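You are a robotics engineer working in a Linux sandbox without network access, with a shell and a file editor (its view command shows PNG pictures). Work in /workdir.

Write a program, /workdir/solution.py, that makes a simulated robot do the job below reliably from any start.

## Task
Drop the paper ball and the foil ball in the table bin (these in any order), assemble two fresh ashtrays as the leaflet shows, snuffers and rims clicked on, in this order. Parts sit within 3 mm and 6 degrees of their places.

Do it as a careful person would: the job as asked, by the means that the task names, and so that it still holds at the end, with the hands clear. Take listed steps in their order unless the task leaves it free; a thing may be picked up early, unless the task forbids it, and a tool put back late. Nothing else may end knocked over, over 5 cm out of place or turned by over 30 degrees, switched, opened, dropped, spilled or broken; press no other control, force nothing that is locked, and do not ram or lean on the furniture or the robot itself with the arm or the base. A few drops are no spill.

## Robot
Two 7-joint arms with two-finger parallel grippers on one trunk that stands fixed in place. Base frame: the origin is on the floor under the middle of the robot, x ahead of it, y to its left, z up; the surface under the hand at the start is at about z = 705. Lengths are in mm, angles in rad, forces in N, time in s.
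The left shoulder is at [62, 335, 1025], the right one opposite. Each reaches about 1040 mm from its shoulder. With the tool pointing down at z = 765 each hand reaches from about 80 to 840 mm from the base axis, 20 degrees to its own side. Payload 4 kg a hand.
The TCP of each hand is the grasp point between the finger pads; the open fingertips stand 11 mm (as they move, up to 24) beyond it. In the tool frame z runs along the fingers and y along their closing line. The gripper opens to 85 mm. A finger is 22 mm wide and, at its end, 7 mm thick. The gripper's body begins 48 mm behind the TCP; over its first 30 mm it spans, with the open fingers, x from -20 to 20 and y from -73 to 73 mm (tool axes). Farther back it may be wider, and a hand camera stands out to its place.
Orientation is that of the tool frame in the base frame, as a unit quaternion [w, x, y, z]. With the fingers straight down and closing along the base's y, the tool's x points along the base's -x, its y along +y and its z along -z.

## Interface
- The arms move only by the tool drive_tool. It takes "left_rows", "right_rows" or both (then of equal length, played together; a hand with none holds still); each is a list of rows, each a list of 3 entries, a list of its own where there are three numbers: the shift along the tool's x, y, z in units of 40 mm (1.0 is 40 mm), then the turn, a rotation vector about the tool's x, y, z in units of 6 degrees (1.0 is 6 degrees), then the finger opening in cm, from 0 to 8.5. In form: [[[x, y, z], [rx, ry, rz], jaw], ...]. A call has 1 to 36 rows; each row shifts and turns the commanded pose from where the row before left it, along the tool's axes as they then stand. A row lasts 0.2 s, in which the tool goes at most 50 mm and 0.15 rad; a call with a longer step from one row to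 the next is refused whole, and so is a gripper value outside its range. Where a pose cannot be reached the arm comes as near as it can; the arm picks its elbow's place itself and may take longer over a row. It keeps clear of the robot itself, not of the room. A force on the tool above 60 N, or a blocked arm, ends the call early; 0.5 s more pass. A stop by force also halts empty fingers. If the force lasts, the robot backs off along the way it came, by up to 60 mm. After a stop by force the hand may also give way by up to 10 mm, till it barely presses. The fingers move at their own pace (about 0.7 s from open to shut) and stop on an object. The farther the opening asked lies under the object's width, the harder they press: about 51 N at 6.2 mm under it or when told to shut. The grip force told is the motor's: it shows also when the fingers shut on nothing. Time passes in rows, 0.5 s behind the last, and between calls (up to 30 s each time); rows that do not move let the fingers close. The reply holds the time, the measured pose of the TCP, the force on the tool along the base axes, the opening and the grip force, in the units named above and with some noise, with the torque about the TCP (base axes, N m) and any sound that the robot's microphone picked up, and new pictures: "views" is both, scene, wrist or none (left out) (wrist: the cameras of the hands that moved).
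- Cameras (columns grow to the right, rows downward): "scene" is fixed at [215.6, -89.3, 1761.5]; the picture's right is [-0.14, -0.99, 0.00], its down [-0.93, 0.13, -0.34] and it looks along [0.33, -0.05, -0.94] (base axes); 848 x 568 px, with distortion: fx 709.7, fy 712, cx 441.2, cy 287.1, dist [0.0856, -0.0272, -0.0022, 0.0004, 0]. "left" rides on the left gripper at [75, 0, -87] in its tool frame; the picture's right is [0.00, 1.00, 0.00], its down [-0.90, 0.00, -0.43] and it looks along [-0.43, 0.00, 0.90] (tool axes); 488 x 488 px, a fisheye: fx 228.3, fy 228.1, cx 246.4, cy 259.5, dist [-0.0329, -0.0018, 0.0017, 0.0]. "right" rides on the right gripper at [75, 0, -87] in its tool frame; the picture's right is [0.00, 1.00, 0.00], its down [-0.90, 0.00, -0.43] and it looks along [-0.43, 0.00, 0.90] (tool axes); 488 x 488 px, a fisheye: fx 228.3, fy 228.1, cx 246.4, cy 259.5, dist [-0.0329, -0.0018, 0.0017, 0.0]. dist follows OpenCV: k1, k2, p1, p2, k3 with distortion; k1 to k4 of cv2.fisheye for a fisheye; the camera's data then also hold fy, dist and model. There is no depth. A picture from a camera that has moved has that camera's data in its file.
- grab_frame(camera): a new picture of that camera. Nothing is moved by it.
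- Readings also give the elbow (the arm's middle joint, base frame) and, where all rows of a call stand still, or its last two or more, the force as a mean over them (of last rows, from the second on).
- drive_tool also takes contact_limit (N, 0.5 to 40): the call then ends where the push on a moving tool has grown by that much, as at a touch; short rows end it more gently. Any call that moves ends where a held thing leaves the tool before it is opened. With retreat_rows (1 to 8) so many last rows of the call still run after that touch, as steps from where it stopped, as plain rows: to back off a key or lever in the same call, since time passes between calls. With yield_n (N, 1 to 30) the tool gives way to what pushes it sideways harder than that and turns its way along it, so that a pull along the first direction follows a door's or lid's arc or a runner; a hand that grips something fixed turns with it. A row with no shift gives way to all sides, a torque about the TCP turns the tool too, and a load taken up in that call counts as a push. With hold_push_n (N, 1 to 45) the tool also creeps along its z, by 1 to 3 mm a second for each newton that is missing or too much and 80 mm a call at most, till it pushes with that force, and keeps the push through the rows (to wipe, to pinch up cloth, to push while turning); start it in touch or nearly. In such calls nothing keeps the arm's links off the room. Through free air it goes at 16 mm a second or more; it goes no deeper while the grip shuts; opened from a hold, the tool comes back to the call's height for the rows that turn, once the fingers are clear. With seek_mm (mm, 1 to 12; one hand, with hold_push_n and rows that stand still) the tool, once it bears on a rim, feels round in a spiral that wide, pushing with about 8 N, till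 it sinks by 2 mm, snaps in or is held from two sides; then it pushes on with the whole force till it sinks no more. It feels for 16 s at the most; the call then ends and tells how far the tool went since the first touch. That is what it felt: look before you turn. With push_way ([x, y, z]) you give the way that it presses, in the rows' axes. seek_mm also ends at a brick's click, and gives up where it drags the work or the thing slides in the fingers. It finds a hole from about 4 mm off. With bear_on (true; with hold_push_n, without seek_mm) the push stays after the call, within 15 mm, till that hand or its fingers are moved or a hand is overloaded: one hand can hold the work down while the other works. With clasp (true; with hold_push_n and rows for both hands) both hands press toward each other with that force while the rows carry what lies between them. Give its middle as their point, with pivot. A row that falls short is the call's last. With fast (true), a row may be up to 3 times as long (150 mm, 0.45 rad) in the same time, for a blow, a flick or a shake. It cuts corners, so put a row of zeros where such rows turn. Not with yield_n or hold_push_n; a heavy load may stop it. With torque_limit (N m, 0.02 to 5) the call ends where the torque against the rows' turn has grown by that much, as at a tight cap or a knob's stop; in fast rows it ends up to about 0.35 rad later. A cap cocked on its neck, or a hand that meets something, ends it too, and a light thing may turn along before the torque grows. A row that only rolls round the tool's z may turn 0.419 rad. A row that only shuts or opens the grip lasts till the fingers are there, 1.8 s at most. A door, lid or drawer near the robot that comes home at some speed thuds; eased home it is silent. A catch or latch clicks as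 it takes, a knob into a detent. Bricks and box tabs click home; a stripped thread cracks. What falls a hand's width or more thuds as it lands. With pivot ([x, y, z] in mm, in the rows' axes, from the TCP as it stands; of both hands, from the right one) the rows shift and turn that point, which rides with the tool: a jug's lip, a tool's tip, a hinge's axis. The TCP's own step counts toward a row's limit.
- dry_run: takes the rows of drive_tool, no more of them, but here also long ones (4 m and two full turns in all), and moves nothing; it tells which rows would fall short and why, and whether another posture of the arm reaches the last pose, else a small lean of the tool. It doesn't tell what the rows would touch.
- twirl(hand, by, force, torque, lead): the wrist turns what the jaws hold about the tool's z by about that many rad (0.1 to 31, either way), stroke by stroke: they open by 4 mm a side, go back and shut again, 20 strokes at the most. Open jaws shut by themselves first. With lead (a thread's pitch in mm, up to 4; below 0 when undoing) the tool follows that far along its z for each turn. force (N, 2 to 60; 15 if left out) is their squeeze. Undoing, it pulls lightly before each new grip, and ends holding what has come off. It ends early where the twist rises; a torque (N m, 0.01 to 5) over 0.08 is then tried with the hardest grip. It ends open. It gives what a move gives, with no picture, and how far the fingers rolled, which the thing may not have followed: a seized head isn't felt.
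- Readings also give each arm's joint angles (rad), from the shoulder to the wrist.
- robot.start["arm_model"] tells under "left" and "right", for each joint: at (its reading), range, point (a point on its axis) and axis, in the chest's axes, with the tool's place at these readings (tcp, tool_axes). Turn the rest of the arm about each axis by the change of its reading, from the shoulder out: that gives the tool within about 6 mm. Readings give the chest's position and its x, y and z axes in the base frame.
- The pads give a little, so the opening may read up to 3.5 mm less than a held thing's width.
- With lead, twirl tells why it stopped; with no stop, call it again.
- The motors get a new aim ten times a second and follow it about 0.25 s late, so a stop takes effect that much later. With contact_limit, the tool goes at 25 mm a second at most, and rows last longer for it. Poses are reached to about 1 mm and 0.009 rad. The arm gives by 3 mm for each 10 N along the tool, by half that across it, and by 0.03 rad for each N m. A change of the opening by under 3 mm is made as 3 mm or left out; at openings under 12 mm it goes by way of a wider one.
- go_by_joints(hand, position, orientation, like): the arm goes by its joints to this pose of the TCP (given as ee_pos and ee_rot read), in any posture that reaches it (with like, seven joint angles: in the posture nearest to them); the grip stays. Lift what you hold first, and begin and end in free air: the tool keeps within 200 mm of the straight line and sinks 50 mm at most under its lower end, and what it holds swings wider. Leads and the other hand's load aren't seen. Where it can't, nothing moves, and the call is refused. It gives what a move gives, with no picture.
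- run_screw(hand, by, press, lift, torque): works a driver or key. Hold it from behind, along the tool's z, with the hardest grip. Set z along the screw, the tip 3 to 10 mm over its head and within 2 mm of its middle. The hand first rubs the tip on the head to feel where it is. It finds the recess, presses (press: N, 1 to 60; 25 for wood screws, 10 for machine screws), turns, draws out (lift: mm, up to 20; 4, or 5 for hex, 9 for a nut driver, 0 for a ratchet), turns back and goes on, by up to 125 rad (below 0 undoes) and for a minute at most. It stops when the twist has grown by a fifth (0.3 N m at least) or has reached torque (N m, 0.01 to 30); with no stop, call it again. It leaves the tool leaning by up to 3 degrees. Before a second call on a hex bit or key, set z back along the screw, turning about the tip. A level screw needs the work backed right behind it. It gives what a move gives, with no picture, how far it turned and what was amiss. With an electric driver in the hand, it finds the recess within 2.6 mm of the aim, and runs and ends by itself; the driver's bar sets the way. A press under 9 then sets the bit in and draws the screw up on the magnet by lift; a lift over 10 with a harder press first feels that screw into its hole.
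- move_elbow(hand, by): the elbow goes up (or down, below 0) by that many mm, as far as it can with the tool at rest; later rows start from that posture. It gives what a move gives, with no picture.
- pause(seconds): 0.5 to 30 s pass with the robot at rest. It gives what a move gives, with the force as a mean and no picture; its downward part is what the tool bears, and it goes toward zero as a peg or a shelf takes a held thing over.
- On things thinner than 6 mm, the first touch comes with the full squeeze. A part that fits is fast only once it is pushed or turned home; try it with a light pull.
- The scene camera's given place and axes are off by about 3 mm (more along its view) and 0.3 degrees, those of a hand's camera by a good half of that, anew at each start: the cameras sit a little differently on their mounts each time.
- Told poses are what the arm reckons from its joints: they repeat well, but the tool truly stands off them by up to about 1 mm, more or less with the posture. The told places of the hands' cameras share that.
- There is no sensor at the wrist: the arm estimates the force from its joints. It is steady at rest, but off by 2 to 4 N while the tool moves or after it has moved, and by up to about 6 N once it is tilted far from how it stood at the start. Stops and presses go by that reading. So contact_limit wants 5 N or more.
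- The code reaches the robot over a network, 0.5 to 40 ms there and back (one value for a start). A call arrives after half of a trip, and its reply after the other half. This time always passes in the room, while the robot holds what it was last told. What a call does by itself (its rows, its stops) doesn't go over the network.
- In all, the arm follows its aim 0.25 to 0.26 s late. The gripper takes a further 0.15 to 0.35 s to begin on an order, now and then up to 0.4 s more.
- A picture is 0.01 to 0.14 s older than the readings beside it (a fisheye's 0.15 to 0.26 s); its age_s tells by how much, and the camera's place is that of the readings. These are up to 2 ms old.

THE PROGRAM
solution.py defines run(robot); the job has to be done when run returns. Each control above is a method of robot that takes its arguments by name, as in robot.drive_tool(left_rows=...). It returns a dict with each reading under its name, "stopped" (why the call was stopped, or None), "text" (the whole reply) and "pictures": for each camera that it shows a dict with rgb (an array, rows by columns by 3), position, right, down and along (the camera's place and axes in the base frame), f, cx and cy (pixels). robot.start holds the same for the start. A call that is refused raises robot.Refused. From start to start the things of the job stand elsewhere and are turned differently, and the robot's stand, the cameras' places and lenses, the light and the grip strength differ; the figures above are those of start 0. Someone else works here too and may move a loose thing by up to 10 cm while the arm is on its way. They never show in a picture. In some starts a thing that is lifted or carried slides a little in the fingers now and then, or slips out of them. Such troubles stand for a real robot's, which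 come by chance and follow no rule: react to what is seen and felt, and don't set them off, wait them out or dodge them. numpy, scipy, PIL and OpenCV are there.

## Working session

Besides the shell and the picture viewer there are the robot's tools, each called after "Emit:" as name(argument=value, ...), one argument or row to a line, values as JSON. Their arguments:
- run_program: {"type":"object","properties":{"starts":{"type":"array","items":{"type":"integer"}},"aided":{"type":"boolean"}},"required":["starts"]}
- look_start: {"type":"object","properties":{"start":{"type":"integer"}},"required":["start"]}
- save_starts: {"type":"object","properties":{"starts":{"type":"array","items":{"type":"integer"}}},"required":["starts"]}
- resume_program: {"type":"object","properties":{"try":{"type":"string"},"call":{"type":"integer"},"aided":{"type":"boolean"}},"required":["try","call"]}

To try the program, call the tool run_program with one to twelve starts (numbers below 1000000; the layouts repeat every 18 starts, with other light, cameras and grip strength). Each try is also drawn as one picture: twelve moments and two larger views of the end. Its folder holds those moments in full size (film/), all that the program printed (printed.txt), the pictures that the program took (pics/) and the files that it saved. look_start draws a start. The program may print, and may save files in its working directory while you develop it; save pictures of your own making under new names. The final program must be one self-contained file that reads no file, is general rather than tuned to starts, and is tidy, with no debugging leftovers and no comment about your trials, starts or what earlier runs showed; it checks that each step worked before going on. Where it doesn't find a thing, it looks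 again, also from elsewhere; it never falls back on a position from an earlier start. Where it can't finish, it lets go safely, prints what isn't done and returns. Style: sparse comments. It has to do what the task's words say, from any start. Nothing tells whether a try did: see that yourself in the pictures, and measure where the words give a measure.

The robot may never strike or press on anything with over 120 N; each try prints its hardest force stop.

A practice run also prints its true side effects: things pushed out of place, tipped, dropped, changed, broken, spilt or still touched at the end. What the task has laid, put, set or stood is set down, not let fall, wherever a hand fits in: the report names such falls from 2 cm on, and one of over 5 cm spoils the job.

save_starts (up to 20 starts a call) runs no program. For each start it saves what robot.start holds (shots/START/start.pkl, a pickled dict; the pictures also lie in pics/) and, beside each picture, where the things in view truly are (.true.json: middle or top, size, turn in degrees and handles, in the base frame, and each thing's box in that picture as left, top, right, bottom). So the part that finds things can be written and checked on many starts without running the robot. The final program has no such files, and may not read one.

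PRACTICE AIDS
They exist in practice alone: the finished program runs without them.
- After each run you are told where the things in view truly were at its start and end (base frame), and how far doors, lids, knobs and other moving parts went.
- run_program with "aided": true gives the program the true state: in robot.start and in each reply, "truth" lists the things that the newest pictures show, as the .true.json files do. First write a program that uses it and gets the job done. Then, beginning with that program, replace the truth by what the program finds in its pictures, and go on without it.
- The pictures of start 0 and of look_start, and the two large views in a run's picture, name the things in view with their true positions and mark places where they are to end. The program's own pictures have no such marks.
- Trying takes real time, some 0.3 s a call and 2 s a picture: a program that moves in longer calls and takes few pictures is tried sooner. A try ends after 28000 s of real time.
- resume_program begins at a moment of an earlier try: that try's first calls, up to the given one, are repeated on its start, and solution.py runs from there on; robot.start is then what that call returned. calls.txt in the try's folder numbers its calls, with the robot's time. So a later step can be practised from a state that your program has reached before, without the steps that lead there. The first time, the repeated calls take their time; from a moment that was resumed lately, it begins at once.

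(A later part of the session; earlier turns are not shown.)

Emit:
run_program(
  starts=[181,183,185,186,188,193,194,197],
  aided=true,
)

```text
start 181: the program ran to its end; ended at 388 s after 276 calls; force stops 0; side effects: none; picture: runs/025_start181/film.png
truly, at the start (base frame, mm): paper ball middle [755.0, -70.0, 720.0], turned -76.0 degrees; table bin middle [726.0, -280.0, 755.0], turned -86.0 degrees; foil ball middle [748.0, -127.0, 720.0], turned 45.0 degrees; ashtray stand middle [581.0, -104.0, 716.0], turned -87.0 degrees; steel dish middle [493.0, 85.0, 730.0], turned -15.0 degrees; black liner middle [608.0, 102.0, 731.0], turned -90.0 degrees; steel grate middle [633.0, 252.0, 720.0], turned 44.0 degrees; steel dish middle [483.0, -297.0, 730.0], turned -91.0 degrees; black liner middle [601.0, -299.0, 731.0], turned -91.0 degrees; steel grate middle [599.0, -431.0, 720.0], turned -91.0 degrees; brass snuffer middle [534.0, 201.0, 722.0], turned -15.0 degrees; notched rim middle [483.0, 292.0, 719.0], turned 174.0 degrees; brass snuffer middle [544.0, -364.0, 722.0], turned 179.0 degrees; notched rim middle [452.0, -430.0, 720.0], turned -158.0 degrees; green parts board middle [540.0, -364.0, 709.0], turned -91.0 degrees; green parts board middle [548.0, 168.0, 709.0], turned -90.0 degrees
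truly, at the end (base frame, mm): paper ball middle [735.0, -275.0, 721.0], turned -157.0 degrees; table bin middle [726.0, -280.0, 755.0], turned -86.0 degrees; ashtray stand middle [581.0, -103.0, 716.0], turned -87.0 degrees; steel dish middle [578.0, -48.0, 738.0], turned -107.0 degrees; black liner middle [572.0, 23.0, 747.0], turned -173.0 degrees; steel grate middle [633.0, 252.0, 720.0], turned 44.0 degrees; steel dish middle [583.0, -159.0, 738.0], turned -13.0 degrees; black liner middle [583.0, -158.0, 743.0], turned 77.0 degrees; steel grate middle [599.0, -431.0, 720.0], turned -91.0 degrees; brass snuffer middle [534.0, 201.0, 722.0], turned -15.0 degrees; notched rim middle [483.0, 292.0, 719.0], turned 174.0 degrees; brass snuffer middle [544.0, -364.0, 722.0], turned 179.0 degrees; notched rim middle [452.0, -430.0, 720.0], turned -158.0 degrees; green parts board middle [548.0, 168.0, 709.0], turned -90.0 degrees; green parts board middle [540.0, -364.0, 709.0], turned -91.0 degrees; ashtray middle [748.0, -497.0, 724.0], turned -166.0 degrees
Stopped, as the liner was not found. Not done: the left liner, the right grate, the left grate, the right snuffer, the left snuffer, the right rim, the left rim.
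148 DROP dish 43; 150 M x; 213 DROP dish 5; 215 M x; 244 DROP liner 76; 245 M x; 300 DROP liner 60; 302 M x

start 183: the program ran to its end; ended at 585 s after 409 calls; force stops 0; side effects: none; picture: runs/025_start183/film.png
truly, at the start (base frame, mm): paper ball middle [575.0, -94.0, 720.0], turned -90.0 degrees; table bin middle [579.0, -279.0, 755.0], turned -85.0 degrees; foil ball middle [633.0, -186.0, 716.0], turned 102.0 degrees; ashtray stand middle [420.0, -97.0, 716.0], turned 81.0 degrees; steel dish middle [340.0, 102.0, 730.0], turned -90.0 degrees; black liner middle [509.0, 114.0, 731.0], turned 93.0 degrees; steel grate middle [453.0, 267.0, 720.0], turned -8.0 degrees; steel dish middle [313.0, -317.0, 730.0], turned -46.0 degrees; black liner middle [458.0, -302.0, 731.0], turned -90.0 degrees; steel grate middle [458.0, -434.0, 720.0], turned -90.0 degrees; brass snuffer middle [402.0, 168.0, 722.0], turned -180.0 degrees; notched rim middle [343.0, 234.0, 720.0], turned -180.0 degrees; brass snuffer middle [402.0, -368.0, 722.0], turned -180.0 degrees; notched rim middle [321.0, -479.0, 719.0], turned -128.0 degrees; ashtray middle [598.0, -497.0, 724.0], turned -166.0 degrees; paper scrap middle [604.0, -486.0, 715.0], its own corners [[611.0, -466.0, 717.0], [583.0, -483.0, 709.0], [599.0, -504.0, 710.0], [621.0, -488.0, 710.0]], 100% lying open
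truly, at the end (base frame, mm): paper ball middle [579.0, -284.0, 720.0], turned -112.0 degrees; table bin middle [579.0, -279.0, 755.0], turned -85.0 degrees; foil ball middle [593.0, -308.0, 721.0], turned -37.0 degrees; ashtray stand middle [420.0, -97.0, 716.0], turned 81.0 degrees; steel dish middle [429.0, -42.0, 738.0], turned -168.0 degrees; black liner middle [430.0, -42.0, 743.0], turned 14.0 degrees; steel grate middle [430.0, -42.0, 748.0], turned -100.0 degrees; steel dish middle [411.0, -152.0, 738.0], turned -13.0 degrees; black liner middle [412.0, -152.0, 743.0], turned 0.0 degrees; steel grate middle [412.0, -153.0, 748.0], turned 81.0 degrees; brass snuffer middle [430.0, -42.0, 764.0], turned 111.0 degrees; notched rim middle [429.0, -42.0, 757.0], turned 141.0 degrees; brass snuffer middle [412.0, -152.0, 764.0], turned -99.0 degrees; notched rim middle [411.0, -152.0, 757.0], turned 140.0 degrees; green parts board middle [398.0, -368.0, 709.0], turned -90.0 degrees; green parts board middle [398.0, 168.0, 709.0], turned -90.0 degrees
152 DROP dish 56; 154 M x; 211 DROP dish 7; 212 M x; 341 DROP grate 11; 342 M x; 486 DROP rim 20; 488 M x

start 185: the program ran to its end; ended at 421 s after 302 calls; force stops 0; side effects: none; picture: runs/025_start185/film.png
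truly, at the start (base frame, mm): paper ball middle [742.0, -91.0, 720.0], turned -90.0 degrees; table bin middle [734.0, -298.0, 755.0], turned -88.0 degrees; foil ball middle [756.0, -136.0, 720.0], turned 127.0 degrees; ashtray stand middle [573.0, -100.0, 716.0], turned -90.0 degrees; steel dish middle [490.0, 102.0, 730.0], turned -90.0 degrees; black liner middle [641.0, 121.0, 731.0], turned 162.0 degrees; steel grate middle [608.0, 290.0, 720.0], turned -5.0 degrees; steel dish middle [493.0, -315.0, 730.0], turned 20.0 degrees; black liner middle [617.0, -271.0, 731.0], turned 86.0 degrees; steel grate middle [608.0, -434.0, 720.0], turned -90.0 degrees; brass snuffer middle [461.0, 174.0, 722.0], turned -117.0 degrees; notched rim middle [489.0, 263.0, 720.0], turned -160.0 degrees; brass snuffer middle [633.0, -358.0, 722.0], turned -22.0 degrees; notched rim middle [462.0, -496.0, 718.0], turned -123.0 degrees; green parts board middle [548.0, 168.0, 709.0], turned -90.0 degrees; green parts board middle [548.0, -368.0, 709.0], turned -90.0 degrees
truly, at the end (base frame, mm): paper ball middle [741.0, -305.0, 721.0], turned -161.0 degrees; table bin middle [734.0, -298.0, 755.0], turned -88.0 degrees; foil ball middle [712.0, -321.0, 721.0], turned -105.0 degrees; ashtray stand middle [573.0, -100.0, 716.0], turned -90.0 degrees; steel dish middle [573.0, -44.0, 738.0], turned 149.0 degrees; black liner middle [573.0, -44.0, 743.0], turned 77.0 degrees; steel grate middle [608.0, 290.0, 720.0], turned -5.0 degrees; steel dish middle [573.0, -156.0, 738.0], turned 111.0 degrees; black liner middle [573.0, -156.0, 743.0], turned -179.0 degrees; steel grate middle [573.0, -164.0, 768.0], turned 91.0 degrees; brass snuffer middle [461.0, 174.0, 722.0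], turned -117.0 degrees; notched rim middle [489.0, 263.0, 720.0], turned -160.0 degrees; brass snuffer middle [633.0, -358.0, 722.0], turned -22.0 degrees; notched rim middle [462.0, -496.0, 718.0], turned -123.0 degrees; green parts board middle [548.0, 168.0, 709.0], turned -90.0 degrees; green parts board middle [548.0, -368.0, 709.0], turned -90.0 degrees
Stopped, as the grate was not found. Not done: the right grate, the left grate, the right snuffer, the left snuffer, the right rim, the left rim.
147 DROP dish 72; 149 M x; 205 DROP dish 68; 206 M x; 258 DROP liner 7; 260 M x; 287 DROP liner 8; 288 M x; 320 DROP grate 7; 321 M x

start 186: the program ran to its end; ended at 591 s after 432 calls; force stops 0; side effects: none; picture: runs/025_start186/film.png
truly, at the start (base frame, mm): paper ball middle [639.0, 36.0, 720.0], turned -97.0 degrees; table bin middle [638.0, -185.0, 755.0], turned -90.0 degrees; foil ball middle [576.0, -89.0, 716.0], turned -28.0 degrees; ashtray stand middle [448.0, 17.0, 716.0], turned -97.0 degrees; steel dish middle [394.0, 215.0, 730.0], turned -87.0 degrees; black liner middle [512.0, 221.0, 731.0], turned -87.0 degrees; steel grate middle [509.0, 394.0, 720.0], turned -63.0 degrees; steel dish middle [358.0, -186.0, 730.0], turned 99.0 degrees; black liner middle [508.0, -202.0, 731.0], turned -90.0 degrees; steel grate middle [508.0, -334.0, 720.0], turned -90.0 degrees; brass snuffer middle [376.0, 282.0, 722.0], turned -80.0 degrees; notched rim middle [388.0, 389.0, 720.0], turned -7.0 degrees; brass snuffer middle [368.0, -296.0, 722.0], turned 2.0 degrees; notched rim middle [392.0, -387.0, 720.0], turned 156.0 degrees; green parts board middle [448.0, -268.0, 709.0], turned -90.0 degrees; green parts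 board middle [449.0, 284.0, 709.0], turned -87.0 degrees
truly, at the end (base frame, mm): paper ball middle [664.0, -194.0, 718.0], turned -180.0 degrees; table bin middle [638.0, -185.0, 755.0], turned -90.0 degrees; foil ball middle [621.0, -172.0, 719.0], turned -97.0 degrees; ashtray stand middle [448.0, 17.0, 716.0], turned -97.0 degrees; steel dish middle [455.0, 71.0, 738.0], turned 170.0 degrees; black liner middle [455.0, 72.0, 743.0], turned 103.0 degrees; steel grate middle [455.0, 71.0, 748.0], turned -98.0 degrees; steel dish middle [441.0, -38.0, 738.0], turned 142.0 degrees; black liner middle [442.0, -38.0, 743.0], turned 1.0 degrees; steel grate middle [441.0, -37.0, 748.0], turned 82.0 degrees; brass snuffer middle [455.0, 72.0, 764.0], turned 180.0 degrees; notched rim middle [455.0, 71.0, 757.0], turned -97.0 degrees; brass snuffer middle [442.0, -38.0, 764.0], turned 72.0 degrees; notched rim middle [441.0, -38.0, 757.0], turned -97.0 degrees; green parts board middle [448.0, -268.0, 709.0], turned -90.0 degrees; green parts board middle [449.0, 284.0, 709.0], turned -87.0 degrees
159 DROP dish 7; 161 M x; 284 DROP liner 75; 285 M x; 538 M rim slipped out; 559 DROP rim 7; 560 M x; 577 turn rim

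start 188: the program ran to its end; ended at 435 s after 321 calls; force stops 0; side effects: none; picture: runs/025_start188/film.png
truly, at the start (base frame, mm): paper ball middle [530.0, -97.0, 720.0], turned -91.0 degrees; table bin middle [588.0, -285.0, 755.0], turned -90.0 degrees; foil ball middle [505.0, -161.0, 720.0], turned -105.0 degrees; ashtray stand middle [379.0, -99.0, 716.0], turned -91.0 degrees; steel dish middle [340.0, 102.0, 730.0], turned -90.0 degrees; black liner middle [458.0, 102.0, 731.0], turned -90.0 degrees; steel grate middle [489.0, 213.0, 720.0], turned -143.0 degrees; steel dish middle [335.0, -285.0, 730.0], turned -15.0 degrees; black liner middle [458.0, -302.0, 731.0], turned -90.0 degrees; steel grate middle [458.0, -434.0, 720.0], turned -90.0 degrees; brass snuffer middle [402.0, 168.0, 722.0], turned 180.0 degrees; notched rim middle [343.0, 234.0, 720.0], turned 180.0 degrees; brass snuffer middle [402.0, -368.0, 722.0], turned 180.0 degrees; notched rim middle [343.0, -434.0, 720.0], turned 180.0 degrees; green parts board middle [398.0, 168.0, 709.0], turned -90.0 degrees; green parts board middle [398.0, -368.0, 709.0], turned -90.0 degrees
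truly, at the end (base frame, mm): paper ball middle [617.0, -291.0, 721.0], turned -26.0 degrees; table bin middle [588.0, -285.0, 755.0], turned -90.0 degrees; foil ball middle [600.0, -262.0, 720.0], turned 11.0 degrees; ashtray stand middle [379.0, -99.0, 716.0], turned -91.0 degrees; steel dish middle [380.0, -44.0, 738.0], turned 131.0 degrees; black liner middle [362.0, -9.0, 773.0], turned -160.0 degrees; steel grate middle [489.0, 213.0, 720.0], turned -143.0 degrees; steel dish middle [377.0, -154.0, 738.0], turned 154.0 degrees; black liner middle [378.0, -154.0, 743.0], turned 78.0 degrees; steel grate middle [458.0, -434.0, 720.0], turned -90.0 degrees; brass snuffer middle [402.0, 168.0, 722.0], turned 180.0 degrees; notched rim middle [343.0, 234.0, 720.0], turned 180.0 degrees; brass snuffer middle [402.0, -368.0, 722.0], turned 180.0 degrees; notched rim middle [343.0, -434.0, 720.0], turned 180.0 degrees; green parts board middle [398.0, -368.0, 709.0], turned -90.0 degrees; green parts board middle [398.0, 168.0, 709.0], turned -90.0 degrees
Stopped, as the liner was not found. Not done: the left liner, the right grate, the left grate, the right snuffer, the left snuffer, the right rim, the left rim.
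151 DROP dish 11; 153 M x; 213 DROP dish 7; 214 M x; 275 DROP liner 78; 276 M x; 333 DROP liner 38; 334 M x; 347 M liner is not where it was seen

start 193: the program ran to its end; ended at 621 s after 423 calls; force stops 0; side effects: none; picture: runs/025_start193/film.png
truly, at the start (base frame, mm): paper ball middle [767.0, -60.0, 720.0], turned -91.0 degrees; table bin middle [720.0, -286.0, 755.0], turned -91.0 degrees; foil ball middle [783.0, -187.0, 716.0], turned 36.0 degrees; ashtray stand middle [573.0, -100.0, 716.0], turned -90.0 degrees; steel dish middle [522.0, 88.0, 730.0], turned -95.0 degrees; black liner middle [646.0, 94.0, 731.0], turned -60.0 degrees; steel grate middle [613.0, 256.0, 720.0], turned -77.0 degrees; steel dish middle [484.0, -291.0, 730.0], turned -91.0 degrees; black liner middle [602.0, -293.0, 731.0], turned -91.0 degrees; steel grate middle [599.0, -425.0, 720.0], turned -91.0 degrees; brass snuffer middle [552.0, 168.0, 722.0], turned 180.0 degrees; notched rim middle [467.0, 221.0, 720.0], turned -113.0 degrees; brass snuffer middle [544.0, -358.0, 722.0], turned 179.0 degrees; notched rim middle [477.0, -452.0, 720.0], turned -118.0 degrees; green parts board middle [540.0, -358.0, 709.0], turned -91.0 degrees; green parts board middle [548.0, 168.0, 709.0], turned -90.0 degrees
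truly, at the end (base frame, mm): paper ball middle [728.0, -294.0, 721.0], turned -158.0 degrees; table bin middle [720.0, -286.0, 755.0], turned -91.0 degrees; foil ball middle [708.0, -259.0, 723.0], turned 58.0 degrees; ashtray stand middle [573.0, -100.0, 716.0], turned -90.0 degrees; steel dish middle [574.0, -45.0, 738.0], turned 155.0 degrees; black liner middle [575.0, -46.0, 743.0], turned -150.0 degrees; steel grate middle [575.0, -46.0, 748.0], turned -91.0 degrees; steel dish middle [574.0, -156.0, 738.0], turned -48.0 degrees; black liner middle [574.0, -155.0, 743.0], turned -11.0 degrees; steel grate middle [574.0, -155.0, 748.0], turned 90.0 degrees; brass snuffer middle [575.0, -46.0, 764.0], turned 98.0 degrees; notched rim middle [574.0, -45.0, 757.0], turned 152.0 degrees; brass snuffer middle [574.0, -155.0, 764.0], turned -91.0 degrees; notched rim middle [574.0, -156.0, 757.0], turned -88.0 degrees; green parts board middle [548.0, 168.0, 709.0], turned -90.0 degrees; green parts board middle [540.0, -358.0, 709.0], turned -91.0 degrees
150 DROP dish 3; 151 M x; 179 DROP dish 79; 180 M x; 267 DROP liner 16; 268 M x; 336 DROP grate 57; 337 M x; 506 DROP rim 62; 508 M x

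start 194: the program ran to its end; ended at 552 s after 415 calls; force stops 0; side effects: none; picture: runs/025_start194/film.png
truly, at the start (base frame, mm): paper ball middle [752.0, -122.0, 720.0], turned -58.0 degrees; table bin middle [730.0, -309.0, 755.0], turned -89.0 degrees; foil ball middle [691.0, -120.0, 716.0], turned -163.0 degrees; ashtray stand middle [523.0, -109.0, 716.0], turned -90.0 degrees; steel dish middle [490.0, 102.0, 730.0], turned -90.0 degrees; black liner middle [662.0, 99.0, 730.0], turned 146.0 degrees; steel grate middle [640.0, 287.0, 720.0], turned -178.0 degrees; steel dish middle [486.0, -305.0, 730.0], turned -89.0 degrees; black liner middle [604.0, -304.0, 731.0], turned -89.0 degrees; steel grate middle [605.0, -436.0, 720.0], turned -89.0 degrees; brass snuffer middle [465.0, 175.0, 722.0], turned -46.0 degrees; notched rim middle [486.0, 300.0, 719.0], turned 15.0 degrees; brass snuffer middle [549.0, -371.0, 722.0], turned -179.0 degrees; notched rim middle [478.0, -468.0, 720.0], turned -26.0 degrees; green parts board middle [545.0, -371.0, 709.0], turned -89.0 degrees; green parts board middle [548.0, 168.0, 709.0], turned -90.0 degrees
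truly, at the end (base frame, mm): paper ball middle [780.0, -353.0, 721.0], turned -143.0 degrees; table bin middle [745.0, -355.0, 755.0], turned -89.0 degrees; ashtray stand middle [523.0, -109.0, 716.0], turned -90.0 degrees; steel dish middle [523.0, -54.0, 738.0], turned 170.0 degrees; black liner middle [520.0, 16.0, 748.0], turned 48.0 degrees; steel grate middle [640.0, 287.0, 720.0], turned -178.0 degrees; steel dish middle [523.0, -164.0, 738.0], turned 30.0 degrees; black liner middle [523.0, -163.0, 743.0], turned 1.0 degrees; steel grate middle [605.0, -436.0, 720.0], turned -89.0 degrees; brass snuffer middle [465.0, 175.0, 722.0], turned -46.0 degrees; notched rim middle [486.0, 300.0, 719.0], turned 15.0 degrees; brass snuffer middle [549.0, -371.0, 722.0], turned -179.0 degrees; notched rim middle [478.0, -468.0, 720.0], turned -26.0 degrees; green parts board middle [548.0, 168.0, 709.0], turned -90.0 degrees; green parts board middle [545.0, -371.0, 709.0], turned -89.0 degrees; ashtray middle [748.0, -497.0, 724.0], turned -166.0 degrees
Stopped, as a pose is out of reach. Not done: the left liner, the right grate, the left grate, the right snuffer, the left snuffer, the right rim, the left rim.
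; 426 MISHAP a pose is out of reach; 432 MISHAP a pose is out of reach; 438 MISHAP a pose is out of reach; 444 MISHAP a pose is out of reach; 450 MISHAP a pose is out of reach; 456 MISHAP a pose is out of reach; 462 MISHAP a pose is out of reach; 468 MISHAP a pose is out of reach; 474 MISHAP a pose is out of reach; 480 MISHAP a pose is out of reach; 488 MISHAP a pose is out of reach; 494 MISHAP a pose is out of reach; 500 MISHAP a pose is out of reach; 506 MISHAP a pose is out of reach; 512 MISHAP a pose is out of reach; 518 MISHAP a pose is out of reach; 523 MISHAP a pose is out of reach; 529 MISHAP a pose is out of reach; 534 MISHAP a pose is out of reach; 540 MISHAP a pose is out of reach

start 197: the program ran to its end; ended at 607 s after 429 calls; force stops 0; side effects: none; picture: runs/025_start197/film.png
truly, at the start (base frame, mm): paper ball middle [751.0, -42.0, 720.0], turned -61.0 degrees; table bin middle [729.0, -235.0, 755.0], turned -92.0 degrees; foil ball middle [777.0, -87.0, 720.0], turned -61.0 degrees; ashtray stand middle [557.0, -52.0, 716.0], turned -88.0 degrees; steel dish middle [474.0, 140.0, 730.0], turned 86.0 degrees; black liner middle [605.0, 137.0, 731.0], turned 154.0 degrees; steel grate middle [642.0, 289.0, 720.0], turned -88.0 degrees; steel dish middle [490.0, -252.0, 730.0], turned -90.0 degrees; black liner middle [608.0, -252.0, 731.0], turned -90.0 degrees; steel grate middle [608.0, -384.0, 720.0], turned -90.0 degrees; brass snuffer middle [583.0, 214.0, 722.0], turned -176.0 degrees; notched rim middle [454.0, 351.0, 718.0], turned 149.0 degrees; brass snuffer middle [506.0, -340.0, 722.0], turned 53.0 degrees; notched rim middle [493.0, -439.0, 720.0], turned -1.0 degrees; green parts board middle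 [548.0, -318.0, 709.0], turned -90.0 degrees; green parts board middle [536.0, 222.0, 709.0], turned -89.0 degrees
truly, at the end (base frame, mm): table bin middle [729.0, -235.0, 755.0], turned -92.0 degrees; ashtray stand middle [557.0, -51.0, 716.0], turned -88.0 degrees; steel dish middle [556.0, 5.0, 738.0], turned -12.0 degrees; black liner middle [557.0, 4.0, 743.0], turned 81.0 degrees; steel grate middle [557.0, 4.0, 748.0], turned 94.0 degrees; steel dish middle [560.0, -107.0, 738.0], turned 21.0 degrees; black liner middle [561.0, -106.0, 743.0], turned 129.0 degrees; steel grate middle [561.0, -106.0, 748.0], turned -89.0 degrees; brass snuffer middle [557.0, 4.0, 764.0], turned 84.0 degrees; notched rim middle [454.0, 351.0, 718.0], turned 149.0 degrees; brass snuffer middle [561.0, -106.0, 764.0], turned 143.0 degrees; notched rim middle [565.0, -117.0, 761.0], turned 152.0 degrees; green parts board middle [536.0, 222.0, 709.0], turned -89.0 degrees; green parts board middle [548.0, -318.0, 709.0], turned -90.0 degrees; ashtray middle [748.0, -447.0, 724.0], turned -166.0 degrees; sponge middle [750.0, 430.0, 721.0]
Stopped, as the rim was not found. Not done: the right rim, the left rim.
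150 DROP dish 7; 151 M x; 214 DROP liner 71; 215 M x; 278 DROP liner 11; 280 M x; 346 DROP grate 4; 348 M x; 379 M snuffer does not go into its place; 445 M snuffer does not go into its place; 499 DROP rim 12; 501 M x
```

```bash
cd /workdir/dev && ls && cat build.sh && wc -l p*.py
```

```text
bak1
bak2
binview.py
build.sh
cam.py
check.py
data.py
ed.py
lib0.py
mounts.pkl
p1_shapes.py
p2_vision.py
p3_hands.py
p4_table.py
p5_job.py
shim.py
stats.py
t_a.py
t_ask.py
t_b.py
t_c.py
t_cal.py
t_cal2.py
t_det.py
t_fit.py
t_load.py
t_seat.py
t_seat2.py
t_up.py
truth.py
v.py
x_drop.py
x_grip.py
x_late.py
x_snuf.py
x_t.py
#!/bin/bash
cd /workdir/dev
python3 - "$@" <<'P'
import glob,sys
s='\n\n\n'.join(open(f).read().strip('\n') for f in sorted(glob.glob('p[0-9]_*.py')))+'\n'
if 'final' not in sys.argv: s+=open('shim.py').read()
for f in sys.argv[1:]:
    if f.endswith('.py'): s+='\n'+open(f).read()
compile(s,'s','exec');open('../solution.py','w').write(s);print(len(s.splitlines()),'lines')
P
  185 p1_shapes.py
  449 p2_vision.py
  164 p3_hands.py
  277 p4_table.py
  460 p5_job.py
 1535 total
```

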